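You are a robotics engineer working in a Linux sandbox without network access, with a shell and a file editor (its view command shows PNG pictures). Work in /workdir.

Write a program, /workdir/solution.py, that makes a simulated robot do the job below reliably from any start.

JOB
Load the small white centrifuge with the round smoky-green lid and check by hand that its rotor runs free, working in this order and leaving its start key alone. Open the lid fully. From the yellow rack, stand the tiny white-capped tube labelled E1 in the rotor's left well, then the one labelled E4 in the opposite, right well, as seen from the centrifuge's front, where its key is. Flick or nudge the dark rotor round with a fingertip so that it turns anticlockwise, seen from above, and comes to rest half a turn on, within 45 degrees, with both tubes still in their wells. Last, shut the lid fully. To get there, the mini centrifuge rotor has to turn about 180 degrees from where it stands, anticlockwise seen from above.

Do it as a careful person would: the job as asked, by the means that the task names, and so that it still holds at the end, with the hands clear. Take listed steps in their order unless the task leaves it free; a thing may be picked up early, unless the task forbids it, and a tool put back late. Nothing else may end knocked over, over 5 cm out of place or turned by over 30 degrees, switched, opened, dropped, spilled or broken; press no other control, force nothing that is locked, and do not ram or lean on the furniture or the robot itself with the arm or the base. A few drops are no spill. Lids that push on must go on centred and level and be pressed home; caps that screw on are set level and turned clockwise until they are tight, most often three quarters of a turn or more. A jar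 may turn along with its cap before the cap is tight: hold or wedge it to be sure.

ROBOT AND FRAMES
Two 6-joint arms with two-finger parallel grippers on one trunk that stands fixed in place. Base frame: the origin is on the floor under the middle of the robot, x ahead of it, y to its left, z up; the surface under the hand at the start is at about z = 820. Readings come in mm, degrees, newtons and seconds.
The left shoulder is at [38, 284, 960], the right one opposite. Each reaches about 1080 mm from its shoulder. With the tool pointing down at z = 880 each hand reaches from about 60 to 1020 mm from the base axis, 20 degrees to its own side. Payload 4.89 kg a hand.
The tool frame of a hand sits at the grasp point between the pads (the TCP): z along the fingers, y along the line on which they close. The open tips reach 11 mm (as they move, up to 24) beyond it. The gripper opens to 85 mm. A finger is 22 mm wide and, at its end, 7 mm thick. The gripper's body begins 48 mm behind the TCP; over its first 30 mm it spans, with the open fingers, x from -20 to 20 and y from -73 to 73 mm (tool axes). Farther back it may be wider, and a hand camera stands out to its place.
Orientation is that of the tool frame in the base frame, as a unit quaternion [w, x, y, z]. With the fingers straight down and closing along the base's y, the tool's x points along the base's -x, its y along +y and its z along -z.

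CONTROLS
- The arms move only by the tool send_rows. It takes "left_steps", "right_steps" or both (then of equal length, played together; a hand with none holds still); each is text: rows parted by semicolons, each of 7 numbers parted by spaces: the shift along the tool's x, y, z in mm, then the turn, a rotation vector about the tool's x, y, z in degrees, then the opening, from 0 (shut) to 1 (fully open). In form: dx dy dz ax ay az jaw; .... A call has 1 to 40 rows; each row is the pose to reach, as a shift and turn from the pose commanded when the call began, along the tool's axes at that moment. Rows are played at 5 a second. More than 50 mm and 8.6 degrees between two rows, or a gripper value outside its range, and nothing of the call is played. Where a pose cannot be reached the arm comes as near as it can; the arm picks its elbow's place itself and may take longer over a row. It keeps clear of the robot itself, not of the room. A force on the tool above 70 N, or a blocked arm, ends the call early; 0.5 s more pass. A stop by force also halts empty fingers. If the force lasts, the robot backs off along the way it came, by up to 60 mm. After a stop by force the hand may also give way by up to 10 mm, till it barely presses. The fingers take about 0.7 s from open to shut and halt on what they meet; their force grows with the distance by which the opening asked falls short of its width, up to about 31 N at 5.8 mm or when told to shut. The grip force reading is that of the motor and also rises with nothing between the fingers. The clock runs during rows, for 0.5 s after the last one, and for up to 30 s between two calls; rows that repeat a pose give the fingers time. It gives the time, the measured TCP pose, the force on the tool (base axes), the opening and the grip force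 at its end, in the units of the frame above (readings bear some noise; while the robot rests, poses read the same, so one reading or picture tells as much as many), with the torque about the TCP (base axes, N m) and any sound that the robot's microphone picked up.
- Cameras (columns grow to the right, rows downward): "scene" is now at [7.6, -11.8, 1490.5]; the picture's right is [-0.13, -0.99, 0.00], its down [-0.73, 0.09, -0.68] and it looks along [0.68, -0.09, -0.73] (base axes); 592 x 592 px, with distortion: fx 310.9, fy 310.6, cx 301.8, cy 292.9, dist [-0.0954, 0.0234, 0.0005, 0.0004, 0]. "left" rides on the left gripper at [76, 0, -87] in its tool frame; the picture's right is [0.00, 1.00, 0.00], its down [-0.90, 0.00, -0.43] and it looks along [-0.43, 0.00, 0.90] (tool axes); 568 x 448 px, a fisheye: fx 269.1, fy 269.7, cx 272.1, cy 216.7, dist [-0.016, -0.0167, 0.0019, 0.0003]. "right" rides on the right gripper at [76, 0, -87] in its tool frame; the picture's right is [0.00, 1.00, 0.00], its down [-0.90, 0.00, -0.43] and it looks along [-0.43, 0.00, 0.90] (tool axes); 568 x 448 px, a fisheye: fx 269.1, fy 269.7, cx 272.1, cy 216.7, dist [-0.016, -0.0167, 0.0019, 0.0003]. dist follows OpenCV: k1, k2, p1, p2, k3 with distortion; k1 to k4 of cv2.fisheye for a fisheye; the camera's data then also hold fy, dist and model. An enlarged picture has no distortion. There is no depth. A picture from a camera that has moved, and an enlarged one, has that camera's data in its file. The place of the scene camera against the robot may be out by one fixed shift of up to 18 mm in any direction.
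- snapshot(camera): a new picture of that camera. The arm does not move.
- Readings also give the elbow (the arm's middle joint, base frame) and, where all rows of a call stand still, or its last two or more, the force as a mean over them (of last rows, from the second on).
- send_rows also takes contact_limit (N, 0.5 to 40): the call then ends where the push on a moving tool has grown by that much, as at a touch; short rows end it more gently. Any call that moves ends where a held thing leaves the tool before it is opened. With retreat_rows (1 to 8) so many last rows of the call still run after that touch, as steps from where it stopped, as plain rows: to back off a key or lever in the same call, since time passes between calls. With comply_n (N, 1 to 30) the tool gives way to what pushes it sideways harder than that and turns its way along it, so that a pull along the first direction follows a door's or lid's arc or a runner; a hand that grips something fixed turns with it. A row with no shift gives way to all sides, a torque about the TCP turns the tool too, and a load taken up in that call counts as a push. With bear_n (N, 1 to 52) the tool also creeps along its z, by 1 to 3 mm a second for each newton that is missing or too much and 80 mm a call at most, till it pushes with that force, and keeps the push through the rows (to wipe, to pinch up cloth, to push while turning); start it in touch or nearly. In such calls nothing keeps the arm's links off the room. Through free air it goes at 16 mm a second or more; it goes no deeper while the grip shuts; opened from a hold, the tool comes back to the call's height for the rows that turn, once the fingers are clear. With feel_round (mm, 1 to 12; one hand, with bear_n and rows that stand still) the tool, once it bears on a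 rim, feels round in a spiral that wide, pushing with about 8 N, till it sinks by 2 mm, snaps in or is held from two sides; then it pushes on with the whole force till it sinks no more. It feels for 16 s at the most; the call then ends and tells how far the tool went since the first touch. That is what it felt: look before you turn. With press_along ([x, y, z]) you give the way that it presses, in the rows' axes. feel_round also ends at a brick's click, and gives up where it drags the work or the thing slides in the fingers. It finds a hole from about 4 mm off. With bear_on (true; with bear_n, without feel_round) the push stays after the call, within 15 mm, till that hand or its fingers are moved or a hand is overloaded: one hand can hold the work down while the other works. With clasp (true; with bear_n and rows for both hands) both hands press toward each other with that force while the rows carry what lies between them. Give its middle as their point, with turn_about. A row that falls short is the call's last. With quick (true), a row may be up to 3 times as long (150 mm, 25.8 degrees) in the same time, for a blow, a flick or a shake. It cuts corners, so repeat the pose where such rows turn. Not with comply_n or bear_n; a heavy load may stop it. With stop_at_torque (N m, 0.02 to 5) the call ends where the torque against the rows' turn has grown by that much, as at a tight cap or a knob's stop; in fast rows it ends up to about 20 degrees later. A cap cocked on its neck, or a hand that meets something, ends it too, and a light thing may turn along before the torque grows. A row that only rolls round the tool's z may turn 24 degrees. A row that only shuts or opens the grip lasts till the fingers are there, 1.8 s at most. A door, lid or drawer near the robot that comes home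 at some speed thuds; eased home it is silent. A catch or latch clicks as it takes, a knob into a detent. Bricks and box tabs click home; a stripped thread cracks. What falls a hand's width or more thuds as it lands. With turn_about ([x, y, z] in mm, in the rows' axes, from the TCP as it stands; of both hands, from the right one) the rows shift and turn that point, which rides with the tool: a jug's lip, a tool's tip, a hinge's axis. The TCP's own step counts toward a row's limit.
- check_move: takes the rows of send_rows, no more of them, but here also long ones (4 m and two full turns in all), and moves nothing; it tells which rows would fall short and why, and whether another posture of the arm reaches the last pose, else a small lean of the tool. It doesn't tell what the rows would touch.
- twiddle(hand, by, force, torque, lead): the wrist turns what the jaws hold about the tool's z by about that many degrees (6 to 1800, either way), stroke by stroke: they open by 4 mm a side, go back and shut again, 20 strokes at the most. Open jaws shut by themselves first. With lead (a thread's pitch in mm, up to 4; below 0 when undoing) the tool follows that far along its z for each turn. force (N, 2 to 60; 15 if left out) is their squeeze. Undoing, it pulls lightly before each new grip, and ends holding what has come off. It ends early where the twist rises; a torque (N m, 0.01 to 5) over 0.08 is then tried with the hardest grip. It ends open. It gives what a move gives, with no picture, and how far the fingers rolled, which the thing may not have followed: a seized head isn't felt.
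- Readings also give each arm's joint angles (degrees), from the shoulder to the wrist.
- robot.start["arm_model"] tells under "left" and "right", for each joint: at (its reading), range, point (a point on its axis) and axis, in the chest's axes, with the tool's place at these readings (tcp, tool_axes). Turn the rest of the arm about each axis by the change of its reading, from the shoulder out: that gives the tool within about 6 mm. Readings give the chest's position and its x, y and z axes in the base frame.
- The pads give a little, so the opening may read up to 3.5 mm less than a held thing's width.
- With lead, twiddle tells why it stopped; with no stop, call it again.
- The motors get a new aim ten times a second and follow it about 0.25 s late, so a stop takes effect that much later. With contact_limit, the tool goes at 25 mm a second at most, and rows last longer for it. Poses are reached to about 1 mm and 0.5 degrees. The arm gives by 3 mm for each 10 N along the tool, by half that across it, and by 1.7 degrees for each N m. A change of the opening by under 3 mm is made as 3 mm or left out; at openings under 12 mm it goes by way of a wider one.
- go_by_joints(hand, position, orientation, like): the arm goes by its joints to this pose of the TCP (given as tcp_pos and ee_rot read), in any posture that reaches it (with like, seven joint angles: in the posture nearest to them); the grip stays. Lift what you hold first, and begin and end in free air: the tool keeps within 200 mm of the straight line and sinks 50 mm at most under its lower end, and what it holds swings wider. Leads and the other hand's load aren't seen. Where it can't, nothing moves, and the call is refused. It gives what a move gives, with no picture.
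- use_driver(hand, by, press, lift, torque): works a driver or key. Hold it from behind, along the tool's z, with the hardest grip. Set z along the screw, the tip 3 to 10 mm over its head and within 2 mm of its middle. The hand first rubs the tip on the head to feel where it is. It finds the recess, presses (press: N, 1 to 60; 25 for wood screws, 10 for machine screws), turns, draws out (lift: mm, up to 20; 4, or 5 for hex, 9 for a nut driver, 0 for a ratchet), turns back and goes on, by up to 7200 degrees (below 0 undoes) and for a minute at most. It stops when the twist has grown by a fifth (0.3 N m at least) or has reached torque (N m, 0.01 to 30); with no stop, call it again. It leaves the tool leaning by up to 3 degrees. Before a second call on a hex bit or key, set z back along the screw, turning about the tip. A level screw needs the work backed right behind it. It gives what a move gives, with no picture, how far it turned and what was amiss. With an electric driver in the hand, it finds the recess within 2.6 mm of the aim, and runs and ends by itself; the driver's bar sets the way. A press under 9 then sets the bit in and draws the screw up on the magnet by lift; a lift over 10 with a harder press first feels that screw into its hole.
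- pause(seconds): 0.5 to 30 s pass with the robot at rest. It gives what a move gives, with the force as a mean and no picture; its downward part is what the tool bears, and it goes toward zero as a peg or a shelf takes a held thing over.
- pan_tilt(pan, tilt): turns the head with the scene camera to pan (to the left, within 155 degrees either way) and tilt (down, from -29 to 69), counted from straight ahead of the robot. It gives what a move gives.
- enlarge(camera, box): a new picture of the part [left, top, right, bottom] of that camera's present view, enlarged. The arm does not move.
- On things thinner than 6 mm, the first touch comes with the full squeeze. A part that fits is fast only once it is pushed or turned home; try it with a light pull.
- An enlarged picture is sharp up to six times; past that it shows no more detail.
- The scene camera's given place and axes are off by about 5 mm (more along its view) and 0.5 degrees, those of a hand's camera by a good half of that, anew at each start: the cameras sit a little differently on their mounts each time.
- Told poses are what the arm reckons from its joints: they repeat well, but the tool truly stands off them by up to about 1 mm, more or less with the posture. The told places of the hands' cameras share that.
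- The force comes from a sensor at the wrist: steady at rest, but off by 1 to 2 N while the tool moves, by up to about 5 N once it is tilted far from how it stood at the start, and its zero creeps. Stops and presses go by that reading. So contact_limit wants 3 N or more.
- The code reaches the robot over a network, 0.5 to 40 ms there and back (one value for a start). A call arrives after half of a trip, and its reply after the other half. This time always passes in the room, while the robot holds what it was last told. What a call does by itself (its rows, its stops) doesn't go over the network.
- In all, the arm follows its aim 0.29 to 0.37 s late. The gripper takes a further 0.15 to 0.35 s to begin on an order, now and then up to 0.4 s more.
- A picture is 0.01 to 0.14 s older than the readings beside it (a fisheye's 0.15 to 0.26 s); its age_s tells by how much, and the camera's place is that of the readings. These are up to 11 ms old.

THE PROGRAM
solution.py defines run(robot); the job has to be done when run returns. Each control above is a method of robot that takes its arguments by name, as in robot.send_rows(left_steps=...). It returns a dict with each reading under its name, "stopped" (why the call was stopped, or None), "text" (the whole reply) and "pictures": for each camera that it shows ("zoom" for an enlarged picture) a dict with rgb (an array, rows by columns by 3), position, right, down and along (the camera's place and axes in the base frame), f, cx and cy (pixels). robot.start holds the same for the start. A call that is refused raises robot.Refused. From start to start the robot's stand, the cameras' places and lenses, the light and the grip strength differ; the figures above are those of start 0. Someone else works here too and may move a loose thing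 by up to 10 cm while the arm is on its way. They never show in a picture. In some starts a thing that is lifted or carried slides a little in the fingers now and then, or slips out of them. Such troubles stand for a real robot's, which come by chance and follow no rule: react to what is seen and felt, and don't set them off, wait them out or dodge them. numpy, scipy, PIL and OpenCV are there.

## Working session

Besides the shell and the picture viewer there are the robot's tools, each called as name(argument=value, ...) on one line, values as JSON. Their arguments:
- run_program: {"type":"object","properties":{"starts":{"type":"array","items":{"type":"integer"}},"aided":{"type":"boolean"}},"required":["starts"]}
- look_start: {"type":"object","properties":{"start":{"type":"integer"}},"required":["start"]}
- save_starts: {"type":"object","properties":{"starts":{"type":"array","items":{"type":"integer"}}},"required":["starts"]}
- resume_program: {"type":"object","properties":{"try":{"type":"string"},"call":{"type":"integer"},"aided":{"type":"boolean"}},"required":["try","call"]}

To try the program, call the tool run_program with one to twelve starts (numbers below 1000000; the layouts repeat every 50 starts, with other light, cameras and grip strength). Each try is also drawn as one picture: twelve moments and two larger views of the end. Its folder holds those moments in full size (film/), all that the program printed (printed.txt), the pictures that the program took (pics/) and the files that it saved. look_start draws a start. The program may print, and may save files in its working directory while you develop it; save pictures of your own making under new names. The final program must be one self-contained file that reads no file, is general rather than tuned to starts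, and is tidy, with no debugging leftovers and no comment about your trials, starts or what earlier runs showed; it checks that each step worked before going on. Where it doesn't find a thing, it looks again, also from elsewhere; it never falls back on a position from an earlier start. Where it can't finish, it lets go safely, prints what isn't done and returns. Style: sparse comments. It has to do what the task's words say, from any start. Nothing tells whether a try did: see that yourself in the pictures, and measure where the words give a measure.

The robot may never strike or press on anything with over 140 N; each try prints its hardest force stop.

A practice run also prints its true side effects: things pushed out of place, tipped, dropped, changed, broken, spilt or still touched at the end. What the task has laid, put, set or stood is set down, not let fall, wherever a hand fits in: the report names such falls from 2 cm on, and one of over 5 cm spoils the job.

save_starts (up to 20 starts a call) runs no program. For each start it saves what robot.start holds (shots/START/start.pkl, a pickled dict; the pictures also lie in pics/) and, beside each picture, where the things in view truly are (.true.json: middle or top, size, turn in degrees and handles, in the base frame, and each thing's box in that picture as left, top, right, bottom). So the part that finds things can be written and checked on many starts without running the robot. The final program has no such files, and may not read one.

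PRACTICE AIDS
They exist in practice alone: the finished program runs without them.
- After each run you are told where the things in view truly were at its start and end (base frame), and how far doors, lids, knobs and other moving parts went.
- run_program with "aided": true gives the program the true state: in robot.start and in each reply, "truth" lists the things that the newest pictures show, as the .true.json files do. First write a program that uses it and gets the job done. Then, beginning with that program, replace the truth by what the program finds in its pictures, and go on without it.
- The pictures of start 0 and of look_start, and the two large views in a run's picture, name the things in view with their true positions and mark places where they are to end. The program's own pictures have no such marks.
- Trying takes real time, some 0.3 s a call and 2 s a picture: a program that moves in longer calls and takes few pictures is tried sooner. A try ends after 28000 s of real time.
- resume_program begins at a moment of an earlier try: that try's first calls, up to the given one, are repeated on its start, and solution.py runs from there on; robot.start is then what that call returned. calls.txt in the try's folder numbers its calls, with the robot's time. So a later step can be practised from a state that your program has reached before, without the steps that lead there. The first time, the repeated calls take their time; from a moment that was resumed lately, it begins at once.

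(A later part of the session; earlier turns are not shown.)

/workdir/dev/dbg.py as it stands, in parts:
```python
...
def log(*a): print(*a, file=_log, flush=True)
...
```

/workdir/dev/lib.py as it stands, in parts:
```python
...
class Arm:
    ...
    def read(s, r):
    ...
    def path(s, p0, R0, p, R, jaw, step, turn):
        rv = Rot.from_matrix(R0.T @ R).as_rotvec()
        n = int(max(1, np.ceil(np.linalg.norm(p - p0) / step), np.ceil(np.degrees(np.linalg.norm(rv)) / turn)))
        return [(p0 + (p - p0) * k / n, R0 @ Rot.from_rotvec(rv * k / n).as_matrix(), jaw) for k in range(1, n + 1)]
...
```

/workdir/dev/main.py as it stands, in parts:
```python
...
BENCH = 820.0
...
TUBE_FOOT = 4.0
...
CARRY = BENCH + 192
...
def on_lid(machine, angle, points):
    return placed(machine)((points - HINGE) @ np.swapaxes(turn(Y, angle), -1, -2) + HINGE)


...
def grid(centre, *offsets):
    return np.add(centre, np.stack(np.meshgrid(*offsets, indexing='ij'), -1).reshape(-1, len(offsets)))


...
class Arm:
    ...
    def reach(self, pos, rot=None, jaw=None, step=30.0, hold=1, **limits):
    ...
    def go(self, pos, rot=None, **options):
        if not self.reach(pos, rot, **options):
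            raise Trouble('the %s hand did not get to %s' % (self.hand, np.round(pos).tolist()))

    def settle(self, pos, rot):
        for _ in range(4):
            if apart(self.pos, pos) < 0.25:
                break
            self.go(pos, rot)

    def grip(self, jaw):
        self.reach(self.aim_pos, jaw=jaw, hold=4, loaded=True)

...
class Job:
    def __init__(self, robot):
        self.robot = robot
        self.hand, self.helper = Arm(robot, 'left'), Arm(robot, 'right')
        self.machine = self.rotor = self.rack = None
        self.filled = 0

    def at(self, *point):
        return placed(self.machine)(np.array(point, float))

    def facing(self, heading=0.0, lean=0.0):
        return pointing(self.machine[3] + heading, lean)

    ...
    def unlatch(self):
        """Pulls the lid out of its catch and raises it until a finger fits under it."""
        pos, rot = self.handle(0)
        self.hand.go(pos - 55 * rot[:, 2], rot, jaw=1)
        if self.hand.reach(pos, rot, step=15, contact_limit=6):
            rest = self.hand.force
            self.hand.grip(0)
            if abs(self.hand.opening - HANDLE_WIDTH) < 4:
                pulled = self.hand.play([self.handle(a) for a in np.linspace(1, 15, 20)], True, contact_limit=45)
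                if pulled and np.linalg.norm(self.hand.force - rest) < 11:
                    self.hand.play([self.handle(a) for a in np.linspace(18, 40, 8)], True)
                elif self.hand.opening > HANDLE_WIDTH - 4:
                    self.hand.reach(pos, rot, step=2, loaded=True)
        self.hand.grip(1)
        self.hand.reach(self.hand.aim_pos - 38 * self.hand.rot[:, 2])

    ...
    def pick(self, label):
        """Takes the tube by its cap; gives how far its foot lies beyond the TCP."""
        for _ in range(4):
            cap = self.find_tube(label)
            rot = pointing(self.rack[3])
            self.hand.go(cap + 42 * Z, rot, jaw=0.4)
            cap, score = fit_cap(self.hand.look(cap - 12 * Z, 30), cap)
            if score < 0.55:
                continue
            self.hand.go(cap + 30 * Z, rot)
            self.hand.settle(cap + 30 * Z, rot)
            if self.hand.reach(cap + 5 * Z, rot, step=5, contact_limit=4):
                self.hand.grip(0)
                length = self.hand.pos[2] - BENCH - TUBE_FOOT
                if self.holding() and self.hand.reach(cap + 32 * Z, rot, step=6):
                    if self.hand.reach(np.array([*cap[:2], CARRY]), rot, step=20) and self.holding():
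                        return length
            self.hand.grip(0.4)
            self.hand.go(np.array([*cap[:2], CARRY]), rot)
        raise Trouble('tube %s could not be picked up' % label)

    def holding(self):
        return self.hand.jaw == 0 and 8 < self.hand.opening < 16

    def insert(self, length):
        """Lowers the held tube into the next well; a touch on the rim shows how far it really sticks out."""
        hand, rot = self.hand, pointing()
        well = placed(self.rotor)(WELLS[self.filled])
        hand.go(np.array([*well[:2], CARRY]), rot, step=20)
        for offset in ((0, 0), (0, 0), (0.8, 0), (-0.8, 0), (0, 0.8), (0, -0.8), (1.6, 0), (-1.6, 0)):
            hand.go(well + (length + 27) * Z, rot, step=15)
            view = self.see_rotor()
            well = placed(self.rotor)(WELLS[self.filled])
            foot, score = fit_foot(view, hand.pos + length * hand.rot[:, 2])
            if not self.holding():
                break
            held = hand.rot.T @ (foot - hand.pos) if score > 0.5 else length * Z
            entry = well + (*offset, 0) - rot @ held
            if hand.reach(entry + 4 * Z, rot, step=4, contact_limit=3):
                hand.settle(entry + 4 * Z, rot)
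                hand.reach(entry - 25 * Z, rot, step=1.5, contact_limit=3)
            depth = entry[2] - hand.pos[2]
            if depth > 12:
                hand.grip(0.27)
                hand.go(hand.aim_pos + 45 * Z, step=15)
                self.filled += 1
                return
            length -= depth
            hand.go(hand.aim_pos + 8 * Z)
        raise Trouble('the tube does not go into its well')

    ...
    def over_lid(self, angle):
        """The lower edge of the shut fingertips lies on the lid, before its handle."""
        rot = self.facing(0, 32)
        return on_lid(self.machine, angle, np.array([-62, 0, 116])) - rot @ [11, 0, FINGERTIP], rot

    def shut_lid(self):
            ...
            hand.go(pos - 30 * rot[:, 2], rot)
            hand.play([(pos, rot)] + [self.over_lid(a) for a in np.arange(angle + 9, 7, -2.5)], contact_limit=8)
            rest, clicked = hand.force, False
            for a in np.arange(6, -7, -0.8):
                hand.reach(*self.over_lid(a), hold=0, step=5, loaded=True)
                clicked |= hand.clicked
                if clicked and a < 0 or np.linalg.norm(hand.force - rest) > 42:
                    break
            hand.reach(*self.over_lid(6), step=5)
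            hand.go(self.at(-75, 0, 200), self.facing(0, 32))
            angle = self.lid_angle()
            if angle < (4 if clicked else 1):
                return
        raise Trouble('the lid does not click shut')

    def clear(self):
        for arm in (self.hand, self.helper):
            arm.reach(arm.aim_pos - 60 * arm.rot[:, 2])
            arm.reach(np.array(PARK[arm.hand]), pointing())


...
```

```bash
cd /workdir/dev; cut -c1-230 ../runs/013_start2/log.txt; python - <<'E'
s=open('main.py').read()
s=s.replace("True, contact_limit=45)","True, contact_limit=40)")
s=s.replace("""    def clear(self):
        for arm in (self.hand, self.helper):
""","""    def put_back(self):
        hand, (pos, rot) = self.hand, self.picked_at
        for spot in (hand.aim_pos, pos):
            hand.reach(np.array([*spot[:2], CARRY]))
        for offset in grid(0, [0, -1.5, 1.5, -3, 3], [0, -1.5, 1.5], [0]):
            hand.reach(pos + offset + 40 * Z, rot)
            hand.reach(pos + offset - 2 * Z, rot, step=3, contact_limit=3)
            if hand.pos[2] < pos[2] + 10:
                break
        hand.grip(0.4)

    def clear(self):
        if self.holding():
            self.put_back()
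        elif self.hand.jaw == 0 and self.hand.opening > 20:
            self.hand.grip(1)
        for arm in (self.hand, self.helper):
""")
s=s.replace("""                length = self.hand.pos[2] - BENCH - TUBE_FOOT
""","""                self.picked_at = self.hand.pos, rot
                length = self.hand.pos[2] - BENCH - TUBE_FOOT
""")
s=s.replace("self.machine = self.rotor = self.rack = None","self.machine = self.rotor = self.rack = self.start_yaw = self.picked_at = None")
open('main.py','w').write(s)
E
cat main.py dbg.py > ../solution.py
```

```text
#1 l find_machine 6 to [ 430.  330. 1200.] err [ 0.2  0.1 -0.1] f [-0.1 -0.7 -0.9] o 85.3 t 1.8  
#2 r find_machine 6 to [ 430. -330. 1200.] err [ 0.1 -0.4  0.3] f [-0.3  0.2 -0.3] o 85.3 t 3.6  
#4 PIC open_lid>find_machine>scene_views {'lid': ([761.0, 0.0], -0.0)} [([610.0, 41.0, 849.0], 0), ([610.0, -21.0, 849.0], 0)]
#5 l survey 17 to [ 716.    6. 1032.] err [ 0.4  0.2 -0.6] f [-0.7  0.9 -0.3] o 85.3 t 8.9  
#6 PIC open_lid>find_machine>survey>survey {'lid': ([761.0, 0.0], -0.0), 'mini centrifuge': ([758.0, 0.0], -90.0), 'micro tube rack': ([620.0, 10.0], -90.0)} [([610.0, 41.0, 849.0], 0), ([610.0, -21.0, 849.0], 0)]
    fit_machine [764.19   0.09 817.01  -0.52] 0.75717276
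#7 l survey 19 to [ 716.    6. 1032.] err [-0.4  0.   0.2] f [-0.9  0.8 -0.5] o 85.3 t 13.4  
#8 PIC open_lid>find_machine>survey>survey {'lid': ([761.0, 0.0], -0.0), 'mini centrifuge': ([758.0, 0.0], -90.0), 'micro tube rack': ([620.0, 10.0], -90.0)} [([610.0, 41.0, 849.0], 0), ([610.0, -21.0, 849.0], 0)]
    fit_machine [766.06  -0.11 817.21   0.01] 0.7432165
#9 l survey 10 to [ 716.    6. 1032.] err [-0.4  0.   0.1] f [-1.   0.1 -1.1] o 85.3 t 16.0  
#10 PIC open_lid>find_machine>survey>survey {'lid': ([761.0, 0.0], -0.0), 'mini centrifuge': ([758.0, 0.0], -90.0), 'micro tube rack': ([620.0, 10.0], -90.0)} [([610.0, 41.0, 849.0], 0), ([610.0, -21.0, 849.0], 0)]
    fit_machine [763.79   0.64 818.42  -0.34] 0.8017763
    SURVEY [764.79  -0.53 820.    -0.34] [-0.16 -1.1  -2.45]
#11 r hold_down 12 to [ 612.6 -143.  1018.4] err [ 0.1  0.  -0.4] f [-0.1 -0.5  0.2] o 0.0 t 19.1  
#12 PIC open_lid>hold_down>machine_stayed {'lid': ([761.0, 0.0], -0.0), 'mini centrifuge': ([758.0, 0.0], -90.0), 'micro tube rack': ([620.0, 10.0], -90.0)} [([610.0, 41.0, 849.0], 0), ([610.0, -21.0, 849.0], 0)]
    fit_machine [764.24  -0.53 820.39  -0.31] 0.80778927
#13 r hold_down 8 to [672.6 -58.  910.4] err [-1.  -0.9 -0.3] f [0.3 0.8 1. ] o 0.0 t 26.0  
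#14 PIC open_lid>hold_down>machine_stayed {'lid': ([761.0, 0.0], -0.0), 'mini centrifuge': ([758.0, 0.0], -90.0), 'micro tube rack': ([620.0, 10.0], -90.0)} [([610.0, 41.0, 849.0], 0), ([610.0, -21.0, 849.0], 0)]
    fit_machine [764.1   -0.29 820.6   -0.5 ] 0.77777267
#15 r hold_down 12 to [672.6 -53.  880.4] err [ 0.  -1.   8.7] f [0.6 1.1 1.3] o 0.0 t 28.6 SHORT stopped in row 10 (right hand): the force on the tool changed by as much as was asked; the commanded pose now 
#16 r hold_down 8 to [672.6 -54.  877.1] err [-0.3 -0.3 11.8] f [-1.   1.2 26.3] o 0.0 t 30.8  
#17 l unlatch 8 to [676.9  -0.  998.8] err [-0.2  0.1 -0. ] f [ 1.1  1.8 -0.1] o 85.3 t 33.9  
#18 l unlatch 5 to [717.8  -0.2 962. ] err [ 0.2  0.4 -0.1] f [-0.1  1.4 -0.5] o 85.3 t 36.9  
#19 l unlatch 5 to [717.9  -0.  962. ] err [ 0.5 -0.8  0.6] f [-0.3  1.8  1.5] o 52.8 t 39.1  
#20 l clear 3 to [ 673.4    0.2 1002.2] err [ 5.9  1.1 -1.9] f [18.6  1.8 -3.8] o 52.5 t 40.3 SHORT 
#21 l clear 17 to [ 430.  330. 1200.] err [ 195.2 -265.2 -160. ] f [0.8 2.  0.1] o 0.0 t 42.0 SHORT stopped in row 4 (left hand): the held thing left the tool; the commanded pose is now the measured one
#22 r clear 4 to [654.8 -97.2 914.8] err [ 1.  -0.9  9.6] f [0.7 1.1 0.6] o 0.0 t 43.4 SHORT 
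#23 r clear 16 to [ 430. -330. 1200.] err [-0.3  0.2  0.1] f [-0.4  0.  -0.3] o 0.0 t 47.2  
```

run_program(starts=[2], aided=true)

```text
start 2: the program ran to its end; ended at 246 s after 140 calls; force stops 0; side effects: none; picture: runs/014_start2/film.png
truly, at the start (base frame, mm): mini centrifuge lid middle [761.0, 0.0, 935.0], turned to -0.0 degrees (shut 0.0, open 100.0); micro tube middle [610.0, 41.0, 849.0], turned -84.0 degrees; micro tube middle [610.0, -21.0, 849.0], turned -104.0 degrees; sample tube middle [616.0, 192.0, 879.0], turned -100.0 degrees; sample tube middle [616.0, 221.0, 879.0], turned -92.0 degrees; sample tube middle [616.0, 250.0, 879.0], turned -75.0 degrees; sample tube middle [616.0, 279.0, 879.0], turned -74.0 degrees; sample tube middle [616.0, 308.0, 879.0], turned -115.0 degrees; sample tube middle [645.0, 279.0, 879.0], turned -102.0 degrees; sample tube middle [645.0, 308.0, 879.0], turned -101.0 degrees; tube rack middle [630.0, 250.0, 847.0], turned -90.0 degrees
truly, at the end (base frame, mm): mini centrifuge lid middle [761.0, 0.0, 935.0], turned to -0.0 degrees (shut 0.0, open 100.0); micro tube middle [764.0, -35.0, 897.0], turned 95.0 degrees; mini centrifuge left well top [765.0, -34.0, 872.0], turned 89.0 degrees; micro tube middle [766.0, 34.0, 897.0], turned 75.0 degrees; mini centrifuge right well top [766.0, 34.0, 872.0], turned 89.0 degrees; mini centrifuge rotor middle [765.0, 0.0, 876.0], turned to 178.8 degrees (shut 0.0, open 360.0); sample tube middle [616.0, 308.0, 879.0], turned -115.0 degrees; sample tube middle [616.0, 279.0, 879.0], turned -74.0 degrees; sample tube middle [616.0, 250.0, 879.0], turned -75.0 degrees; sample tube middle [616.0, 221.0, 879.0], turned -92.0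 degrees; sample tube middle [645.0, 308.0, 879.0], turned -101.0 degrees; sample tube middle [645.0, 279.0, 879.0], turned -102.0 degrees; sample tube middle [616.0, 192.0, 879.0], turned -100.0 degrees; lab spoon middle [595.0, -332.0, 822.0], turned -90.0 degrees; tube rack middle [630.0, 250.0, 847.0], turned -90.0 degrees; lab timer add key middle [648.0, -444.0, 843.0], slid to -0.0 (shut 0.0, open 2.0)
truly, parts that move: mini centrifuge lid turns from 0 (shut) to 100 (open) degrees: -0 at the start, -0 to 100 on the way, -0 at the end; block heater setpoint dial turns from 0 (shut) to 270 (open) degrees: 0 at the start, 0 to 0 on the way, 0 at the end; block heater power switch turns from -7 (shut) to 7 (open) degrees: -7 at the start, -7 to -7 on the way, -7 at the end; lab timer add key slides from 0 (shut) to 2 (open) mm: -0 at the start, -0 to -0 on the way, -0 at the end; lab timer start key slides from 0 (shut) to 2 (open) mm: -0 at the start, -0 to -0 on the way, -0 at the end; mini centrifuge start key slides from 0 (shut) to 2 (open) mm: -0 at the start, -0 to -0 on the way, -0 at the end; mini centrifuge rotor turns from 0 (shut) to 360 (open) degrees: 0 at the start, 0 to 178.8 on the way, 178.8 at the end; middle island cupboard left drawer slides from 0 (shut) to 390 (open) mm: 0 at the start, 0 to 0 on the way, 0 at the end
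Done: both tubes are loaded, the rotor ran free for half a turn and the lid is shut.
```

```bash
cd /workdir/dev; sed -n '20,$p' ../runs/014_start2/log.txt | grep -v PIC | cut -c1-150 | sed 's/stopped in row/row/; s/(left hand): the force on the tool changed.*//' | awk '/fit_cap/{c=c" "$NF; next} {if(c!=""){print "   caps",c; c=""} print}' | cut -c1-140
```

```text
#15 r hold_down 12 to [672.9 -53.3 880.4] err [ 0.5 -1.2  8.8] f [0.1 0.8 1.1] o 0.0 t 28.8 SHORT row 11 (right hand): the force on the too
#16 r hold_down 8 to [673.4 -54.5 877.2] err [-0.3 -0.3 11.8] f [-0.9  0.8 26.4] o 0.0 t 31.0  
#17 l unlatch 8 to [677.1  -0.3 998.8] err [ 0.5  0.3 -0.4] f [ 1.4  2.2 -0.3] o 85.3 t 34.0  
#18 l unlatch 5 to [718.   -0.5 962. ] err [-0.1 -0.2  0.6] f [ 0.4  2.3 -0.8] o 85.3 t 37.0  
#19 l unlatch 5 to [717.9  -0.6 962.3] err [-0.1 -0.1 -0.1] f [ 2.1  2.  -0.1] o 52.8 t 39.2  
#20 l unlatch 20 to [730.   -0.5 993.3] err [-0.3  0.  -0.2] f [-0.7 -0.1 -1.4] o 52.8 t 43.8  
#21 l unlatch 8 to [ 766.5   -0.6 1035.3] err [-0.7 -0.1 -0.4] f [-3.6  0.1 -1.4] o 52.5 t 46.0  
#22 l unlatch 5 to [ 766.5   -0.6 1035.3] err [0.1 0.1 0.2] f [-1.6  0.4 -1.7] o 85.3 t 48.2  
#23 l unlatch 3 to [ 761.3   -0.4 1073. ] err [ 0.  -0.  -0.4] f [-0.9  0.8  0. ] o 85.3 t 49.5  
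#24 r lift_helper 3 to [673.4 -62.5 917.2] err [-0.2  0.  -0.3] f [0.5 0.8 0.5] o 0.0 t 50.7  
#25 r lift_helper 8 to [ 613.3 -152.5 1017. ] err [-0.2  0.3  0.7] f [-0.2  0.   0.4] o 0.0 t 52.9  
#26 r lift_helper 12 to [ 430. -330. 1200.] err [0.1 0.4 0.3] f [ 0.1 -0.5 -0.5] o 0.0 t 55.9  
#27 l open_lid 5 to [ 665.    -0.3 1082. ] err [ 0.2  0.1 -0.3] f [ 0.6  1.6 -0.2] o 85.3 t 57.5  
#28 l open_lid 8 to [650.4  -0.2 997.4] err [ 0.1  0.5 -0.6] f [1.3 2.8 0.6] o 0.0 t 59.7  
    fit_lid 38.55 0.45415604
#30 l open_lid 2 to [649.   -0.2 994.3] err [0.5 0.3 0.5] f [0.9 2.1 0.6] o 0.0 t 60.7  
#31 l open_lid 26 to [ 825.1   -0.9 1073. ] err [-0.6 -0.9  0.8] f [1.5 2.2 0.3] o 0.0 t 67.4  
#32 l open_lid 19 to [ 853.5   -1.  1068.1] err [-12.3  -0.6   3. ] f [ 0.4  2.3 -0.3] o 0.0 t 70.4 SHORT row 12 (left hand): the force on 
#33 l open_lid 4 to [ 770.2   -0.7 1071.2] err [-0.4 -0.1  0.3] f [ 0.6  2.5 -1.1] o 0.0 t 71.8  
    fit_lid 100.35 0.6156995
#35 l find_rotor 12 to [ 725.    -0.5 1030. ] err [-0.7  0.5  0.4] f [-1.  -0.4 -0.5] o 85.3 t 74.8  
#36 l survey 10 to [765.   -0.6 985. ] err [ 0.2  0.7 -0.1] f [-1.5 -0.2  0.4] o 85.3 t 77.4  
    fit_rotor [765.81   0.42 818.71  -0.11] 0.81612617
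#38 l survey 19 to [765.   -0.6 985. ] err [ 0.1 -0.5  0.2] f [-1.   0.  -0.6] o 85.3 t 82.0  
    fit_rotor [765.19  -1.42 819.25  -0.08] 0.8444796
#40 l survey 10 to [765.   -0.6 985. ] err [ 0.  -0.6  0.4] f [-1.5  0.4 -0.6] o 85.3 t 84.7  
    fit_rotor [766.16  -0.62 818.95   0.02] 0.8204938
    SURVEY [764.99  -0.31 820.    -0.08] [ 0.67 -0.75 -3.43]
#42 l rack_places 2 to [ 765.    -0.9 1012. ] err [0.2 0.5 0.6] f [-1.3 -0.1 -0.9] o 85.3 t 85.8  
#43 l rack_places 18 to [ 430.  330. 1200.] err [-0.5  0.1 -0.5] f [-0.4  0.  -0.8] o 85.3 t 90.0  
    yellow_spots [array([597.93,  13.05, 835.  ]), array([ 647.09, -473.1 ,  835.  ])]
#46 l find_tube 15 to [ 597.9   13.1 1012. ] err [-0.6 -0.4 -0.7] f [-1.1  0.5 -0.2] o 85.3 t 94.7  
#47 l find_tube 3 to [597.9  13.1 970. ] err [ 0.1  0.5 -0.5] f [-1.1  0.1  0. ] o 85.3 t 95.9  
    fit_rack [618.63   9.7  820.    -0.07] 0.7241715
   caps  0.79679966 0.17315562 0.2420675 0.78982687 0.23116271 0.2340786 0.2195267 0.21090512
#49 l find_tube 5 to [568.6   9.8 924. ] err [0.5 0.1 0.3] f [ 0.4  1.2 -0.2] o 85.3 t 97.6  
    read_label E4
    read_label E1
#51 l pick 5 to [609.   40.3 915.7] err [-0.3 -0.1  0.4] f [-1.3 -0.4  0.5] o 34.5 t 99.3  
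   caps  0.83365345
#53 l pick 2 to [609.4  40.1 903.7] err [-0.2  0.  -0.3] f [-1.  -0.5 -0.6] o 34.5 t 100.3  
#54 l pick 6 to [609.4  40.1 878.7] err [0.5 0.2 0.1] f [-0.8  0.1 -0.2] o 34.5 t 102.1  
#55 l pick 5 to [609.7  40.2 878.8] err [0.1 0.1 0.2] f [-0.7  0.   0.2] o 12.8 t 104.3  
#56 l pick 6 to [609.4  40.1 905.7] err [-0.5  0.4 -0.4] f [-1.   0.  -1.2] o 12.8 t 106.1  
#57 l pick 7 to [ 609.4   40.1 1012. ] err [-0.5  0.   0.7] f [-0.5  0.6 -1.2] o 12.8 t 108.1  
#58 l insert 9 to [ 765.    33.7 1012. ] err [ 0.2 -0.7  0. ] f [-0.8 -0.1 -0.9] o 12.8 t 110.5  
#59 l insert 4 to [765.   33.7 976. ] err [-0.  -0.7  0.1] f [-0.9  0.5 -0.1] o 12.8 t 111.9  
    fit_rotor [764.94  -0.56 819.31  -0.08] 0.78386307
    fit_foot [764.99  33.11 921.1 ] 0.9449274
#61 l insert 7 to [765.1  33.4 953. ] err [ 0.2 -0.3  0.2] f [0.  0.4 0.2] o 12.8 t 114.0  
#62 l insert 2 to [765.1  33.4 953. ] err [ 0.2 -0.3  0.2] f [-0.4  0.7  0.4] o 12.8 t 115.0  
#63 l insert 2 to [765.1  33.4 953. ] err [-0.1  0.6 -0.3] f [-0.1  0.6  0.2] o 12.8 t 116.0  
#64 l insert 2 to [765.1  33.4 953. ] err [-0.1  0.5 -0.2] f [-0.1  0.9  0.2] o 12.8 t 117.1  
#65 l insert 2 to [765.1  33.4 953. ] err [ 0.1 -0.6 -0.2] f [-0.1  0.5  0.3] o 12.8 t 118.1  
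#66 l insert 21 to [765.1  33.4 924. ] err [-0.   0.2  3. ] f [-0.9  0.8  1.1] o 12.8 t 122.6 SHORT row 20 (left hand): the force on the to
#67 l insert 5 to [765.1  33.6 927. ] err [0. 0. 0.] f [-0.5  0.8  0.1] o 23.2 t 124.8  
#68 l insert 4 to [765.1  33.6 972. ] err [-0.1  0.3 -0.3] f [-0.5  0.2 -0.8] o 23.2 t 126.2  
#69 l check_rotor 3 to [764.9  -0.6 990. ] err [-0.2 -0.4 -0.1] f [-1.   0.4 -0.2] o 85.3 t 128.1  
    fit_rotor [764.84  -0.4  820.    -0.05] 0.8016464
   caps  0.67763084
#71 l find_tube 6 to [ 618.6    9.7 1012. ] err [0.4 0.4 0.6] f [-1.4  0.  -0.2] o 85.3 t 129.9  
#72 l find_tube 3 to [618.6   9.7 970. ] err [ 0.1 -0.   0.5] f [-0.9 -0.3  0.2] o 85.3 t 131.2  
    fit_rack [618.73   9.4  820.    -0.08] 0.82163656
   caps  0.8171039 0.16660997 0.25318447 0.3599123 0.22693007 0.21074216 0.22923122 0.20976757
#74 l find_tube 5 to [568.7   9.5 924. ] err [-0.1  0.   0.3] f [0.7 1.5 0.4] o 85.3 t 132.9  
    read_label E4
#76 l pick 5 to [608.7 -21.6 915.7] err [ 0.6 -0.1 -0.6] f [-1.1  0.4 -0.4] o 33.6 t 134.6  
   caps  0.8313961
#78 l pick 2 to [609.5 -21.1 903.7] err [-0.5 -0.1  0.2] f [-0.4  0.4  0.2] o 33.6 t 135.6  
#79 l pick 2 to [609.5 -21.1 903.7] err [-0.5 -0.2  0.2] f [-0.4  0.2 -0.4] o 33.6 t 136.6  
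#80 l pick 2 to [609.5 -21.1 903.7] err [0.4 0.1 0.3] f [-0.7 -0.1 -0.3] o 33.6 t 137.6  
#81 l pick 2 to [609.5 -21.1 903.7] err [0.4 0.1 0.1] f [-1.1  0.1  0. ] o 33.6 t 138.6  
#82 l pick 2 to [609.5 -21.1 903.7] err [-0.6  0.   0.4] f [-0.7  0.4  0.3] o 33.6 t 139.6  
#83 l pick 7 to [609.5 -21.1 878.7] err [ 0.4  0.1 -0.4] f [-0.5  0.1  0.4] o 33.6 t 141.6  
#84 l pick 5 to [609.7 -21.1 878.5] err [ 0.2  0.1 -0.2] f [-0.3  0.   0.3] o 12.8 t 143.8  
#85 l pick 6 to [609.5 -21.1 905.7] err [ 0.  -0.2 -0.5] f [-1.5  0.2  0.1] o 12.8 t 145.6  
#86 l pick 7 to [ 609.5  -21.1 1012. ] err [-0.1  0.1 -0.5] f [-1.1  0.  -0.5] o 12.8 t 147.6  
#87 l insert 9 to [ 764.8  -34.4 1012. ] err [-0.7 -0.5  1. ] f [-1.8 -0.6 -0.5] o 12.8 t 150.0  
#88 l insert 4 to [764.8 -34.4 975.3] err [-0.1 -0.4  0.2] f [-0.6  0.2 -0.3] o 12.8 t 151.4  
    fit_rotor [764.93  -0.2  820.    -0.01] 0.7740778
    fit_foot [764.63 -35.09 921.2 ] 0.96617305
#90 l insert 7 to [765.3 -33.8 952.3] err [-0.  -0.3  0.4] f [-1.   0.4  0. ] o 12.8 t 153.5  
#91 l insert 2 to [765.3 -33.8 952.3] err [-0.  -0.2  0.4] f [-1.2  0.2 -0.6] o 12.8 t 154.5  
#92 l insert 21 to [765.3 -33.8 923.3] err [ 0.4 -0.4  3. ] f [-0.5  0.5  0.4] o 12.8 t 159.1 SHORT row 20 (left hand): the force on the to
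#93 l insert 5 to [765.7 -34.2 926.3] err [0. 0. 0.] f [-0.8  0.7  0. ] o 23.2 t 161.1  
#94 l insert 4 to [765.7 -34.2 971.3] err [-0.1  0.4  0.1] f [-1.7  0.6 -0.6] o 23.2 t 162.5  
#95 l check_rotor 3 to [764.9  -0.2 990. ] err [-0.5  0.2 -0.1] f [-1.1  0.3 -0.2] o 85.3 t 164.3  
    fit_rotor [765.21  -0.34 820.     0.02] 0.7608456
   caps  0.68117934 0.8058036
#97 l spin 7 to [740.1  17.9 989. ] err [0.3 0.2 0.1] f [-0.5 -0.1 -0.7] o 0.0 t 166.4  
#98 l spin 3 to [740.1  17.9 956. ] err [ 0.4  0.4 -0.8] f [-0.5  0.3  0.2] o 0.0 t 167.6  
#99 l spin 12 to [740.1  17.9 914. ] err [-0.3  0.1 -0.1] f [-0.4  0.5  0. ] o 0.0 t 170.6  
#100 l spin 25 to [752.6 -28.7 914. ] err [-0.4 -0.1 -0.2] f [-0.5 -0.1  0.2] o 0.0 t 176.2  
#101 l spin 2 to [750.2 -27.4 914. ] err [-0.2 -0.4  0.5] f [-1.1 -0.8 -0.7] o 0.0 t 177.2  
#102 l spin 4 to [750.1 -27.6 990. ] err [ 0.   0.2 -0.2] f [-0.9 -0.4 -0.3] o 0.0 t 178.6  
#103 l check_rotor 10 to [765.2  -0.3 990. ] err [0.5 0.2 0.1] f [-0.2 -0.3  0.5] o 84.7 t 181.2  
    fit_rotor [765.11  -0.55 820.    92.97] 0.7781299
   caps  0.8856967 0.68845564
#105 l spin 19 to [782.   25.4 989. ] err [ 0.1 -0.1  0.5] f [-0.8 -0.6 -0.5] o 0.0 t 185.7  
#106 l spin 3 to [782.   25.4 956. ] err [-0.   0.1 -0.5] f [-0.3  0.3  0.2] o 0.0 t 186.9  
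#107 l spin 12 to [782.   25.4 914. ] err [0.3 0.3 0. ] f [-0.8  0.   0.3] o 0.0 t 189.9  
#108 l spin 25 to [738.   14.5 914. ] err [ 0.2 -0.1 -0.1] f [-1.8  1.1 -0.7] o 0.0 t 195.6  
#109 l spin 2 to [739.4  16.8 914. ] err [-0.2 -0.2 -0.4] f [-1.  -0.2  0.4] o 0.0 t 196.6  
#110 l spin 4 to [739.3  16.7 990. ] err [ 0.3 -0.1  0.4] f [-0.8 -0.1 -0.4] o 0.0 t 198.0  
#111 l check_rotor 6 to [765.1  -0.5 990. ] err [ 0.2  0.3 -0.1] f [-0.7  0.2  0. ] o 84.7 t 199.8  
    fit_rotor [765.23  -0.31 820.   178.81] 0.7658202
   caps  0.8151576 0.68280774
#113 l shut_lid 4 to [ 735.5   59.8 1040. ] err [-0.3 -0.1 -0.1] f [-0.1 -0.5  0.2] o 0.0 t 201.3  
#114 l shut_lid 13 to [ 824.   132.6 1055. ] err [-0.7 -0.3  0.6] f [0.6 1.1 0.8] o 0.0 t 204.5  
#115 l shut_lid 2 to [ 824.   132.6 1055. ] err [ 0.5 -0.2 -0.6] f [1.4 1.2 0.9] o 0.0 t 205.5  
#116 l shut_lid 15 to [ 870.3   84.7 1033.8] err [ 0.4  0.7 -0.4] f [ 0.7  1.3 -0.1] o 0.0 t 209.1  
#117 l shut_lid 19 to [ 781.    85.  1008.5] err [0.2 0.1 0.4] f [1.  2.4 1.3] o 0.0 t 213.6  
#118 l shut_lid 4 to [ 734.7  133.1 1029.7] err [-0.3 -0.6  0.1] f [ 1.5  0.7 -0.1] o 0.0 t 215.0  
    fit_lid 44.15 0.32554328
#120 l shut_lid 13 to [ 655.5   70.1 1100. ] err [-0.  -0.1  0.2] f [ 1.3  1.2 -0.9] o 0.0 t 218.2  
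#121 l shut_lid 5 to [ 749.3   -0.2 1102.1] err [-0.5  0.1 -0.9] f [ 0.   0.7 -0.6] o 0.0 t 219.8  
#122 l shut_lid 20 to [701.8  -0.1 982. ] err [ 0.9 -0.5 -0.1] f [0.1 0.7 0.5] o 0.0 t 226.3  
#123 l shut_lid 2 to [701.   -0.1 976.8] err [ 0.4 -0.5  0. ] f [0.4 1.  0.2] o 0.0 t 227.3  
#124 l shut_lid 1 to [700.8  -0.1 974.9] err [ 0.7 -0.6 -0.2] f [ 0.5  1.5 -0.2] o 0.0 t 228.1  
#125 l shut_lid 1 to [700.6  -0.1 972.9] err [-0.2 -0.8 -0. ] f [ 0.6  2.1 -0.5] o 0.0 t 228.9  
#126 l shut_lid 1 to [700.4  -0.1 971. ] err [ 0.   0.1 -0.2] f [ 0.5  1.4 -0.6] o 0.0 t 229.7  
#127 l shut_lid 1 to [700.2  -0.1 969. ] err [ 0.2  0.3 -0.3] f [0.5 1.8 0.1] o 0.0 t 230.5  
#128 l shut_lid 1 to [700.1  -0.1 967.1] err [ 0.2  0.3 -0.2] f [0.1 1.9 0.3] o 0.0 t 231.3  
#129 l shut_lid 1 to [700.   -0.1 965.1] err [0.1 0.1 1.1] f [0.5 0.5 2.2] o 0.0 t 232.2  
#130 l shut_lid 1 to [699.9  -0.1 963.2] err [0.1 0.1 2.3] f [0.5 1.1 4.9] o 0.0 t 233.0  
#131 l shut_lid 1 to [699.8  -0.1 961.2] err [0.4 0.2 3.8] f [0.3 1.  6.5] o 0.0 t 233.8  
#132 l shut_lid 1 to [699.8  -0.1 959.2] err [ 0.2 -0.1  5.2] f [1.5 0.6 6.5] o 0.0 t 234.6  
#133 l shut_lid 1 to [699.8  -0.1 957.3] err [-0.4  0.1  3.3] f [0.3 0.7 6.7] o 0.0 t 235.4   heard: click
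#134 l shut_lid 5 to [701.   -0.1 976.8] err [-1.3 -0.  -2.9] f [-3.1  1.6 -5.9] o 0.0 t 237.0  
#135 l shut_lid 3 to [ 690.2   -0.  1020. ] err [0.8 0.1 1.6] f [ 0.6  0.6 -0.7] o 0.0 t 238.2  
    fit_lid -1.025 0.45630538
#137 l clear 3 to [ 658.7    0.1 1071.6] err [-0.3  0.4  0.2] f [ 1.2  1.2 -0.4] o 0.0 t 239.5  
#138 l clear 16 to [ 430.  330. 1200.] err [-0.6 -0.2 -1.3] f [-0.9 -0.1 -1.4] o 0.0 t 243.3  
#139 r clear 4 to [ 429.9 -329.6 1260.1] err [ 0.4 -0.3  0.1] f [ 0.2  0.  -0.9] o 0.0 t 244.7  
#140 r clear 4 to [ 430. -330. 1200.] err [ 0.3  0.  -0.4] f [ 0.1  0.2 -0.4] o 0.0 t 246.1  
```

```bash
cd /workdir/dev; python - <<'E'
s=open('main.py').read()
a=s.index("    def settle(");b=s.index("    def grip(")
s=s[:a]+s[b:]
s=s.replace("""            self.hand.go(cap + 30 * Z, rot)
            self.hand.settle(cap + 30 * Z, rot)
""","""            self.hand.go(cap + 32 * Z, rot)
""")
s=s.replace("""                hand.settle(entry + 4 * Z, rot)
""","")
s=s.replace("((0, 0), (0, 0), (0.8, 0), (-0.8, 0), (0, 0.8), (0, -0.8), (1.6, 0), (-1.6, 0))","[(0, 0)] * 3 + [(0.8, 0), (-0.8, 0), (0, 0.8), (0, -0.8), (1.6, 0), (-1.6, 0)]")
s=s.replace("""        rot = self.facing(0, 32)
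        return on_lid(self.machine, angle, np.array([-62, 0, 116]))""","""        rot = self.facing(0, 48 - 0.4 * angle)
        return on_lid(self.machine, angle, np.array([-64, 0, 116]))""")
s=s.replace("""            hand.reach(*self.over_lid(6), step=5)
            hand.go(self.at(-75, 0, 200), self.facing(0, 32))
""","""            pos, rot = self.over_lid(0)
            hand.reach(pos, rot, step=3, loaded=True)
            hand.go(pos - 25 * rot[:, 2], rot, step=8)
            hand.go(self.at(-75, 0, 205), self.facing(0, 30))
""")
open('main.py','w').write(s)
E
cat main.py dbg.py > ../solution.py
cat > summ.py <<'E'
import sys,re,os,numpy as np
for d in sys.argv[1:]:
    L=open(d+'/log.txt').read().split('\n');out=[]
    sc={}
    for l in L:
        m=re.match(r'\s+(fit_\w+) (.*) (\S+)$',l)
        if m: sc.setdefault(m[1],[]).append(float(m[3]))
    caps=np.array(sc.get('fit_cap',[0,1]));
    lid=[re.match(r'\s+fit_lid (\S+)',l)[1][:5] for l in L if 'fit_lid' in l]
    ins=[re.search(r'err \[(.*?)\]',l)[1].split()[2] for l in L if ' insert ' in l and 'SHORT' in l]
    odd=[l[:170] for l in L if ('SHORT' in l and not re.search(r' (insert|hold_down 1\d|open_lid 19) ',l)) or ('heard' in l and 'shut_lid' not in l) or 'thud' in l]
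    big=[]
    for l in L:
        m=re.match(r'#(\d+) (\w) (\w+) .* f \[(.*?)\]',l)
        if m:
            f=np.array(m[4].split(),float)
            if np.linalg.norm(f)>5.5 and m[3] not in('hold_down','shut_lid'): big.append('#%s %s %s'%(m[1],m[3],f))
    sh=[np.array(re.search(r' f \[(.*?)\]',l)[1].split(),float)[2] for l in L if ' shut_lid ' in l and ' f [' in l]
    racks=[m[1] for l in L for m in [re.search(r"'micro tube rack': (\(.*?\))",l)] if m]
    mach=[m[1] for l in L for m in [re.search(r"'mini centrifuge': (\(.*?\))",l)] if m]
    uniq=lambda a:[x for k,x in enumerate(a) if k==0 or a[k-1]!=x]
    print(os.path.basename(d),open(d+'/printed.txt').read().strip()[:70][:4 if 'Done' in open(d+'/printed.txt').read()[:5] else 200],{k[4:]:round(min(v),2) for k,v in sc.items() if k!='fit_cap'},'cap %.2f/%.2f'%(caps[caps<.5].max(initial=0),caps[caps>=.5].min(initial=1)),'lid',lid,'ins',ins,'shut',(max(sh),min(sh)) if sh else '', 'labels',[l.split()[-1] for l in L if 'read_label' in l])
    if len(uniq(racks))>1 or len(uniq(mach))>1: print('    moves',uniq(racks)[1:],uniq(mach))
    for o in odd+big: print('    ',o)
E
```

```text
(no output)
```

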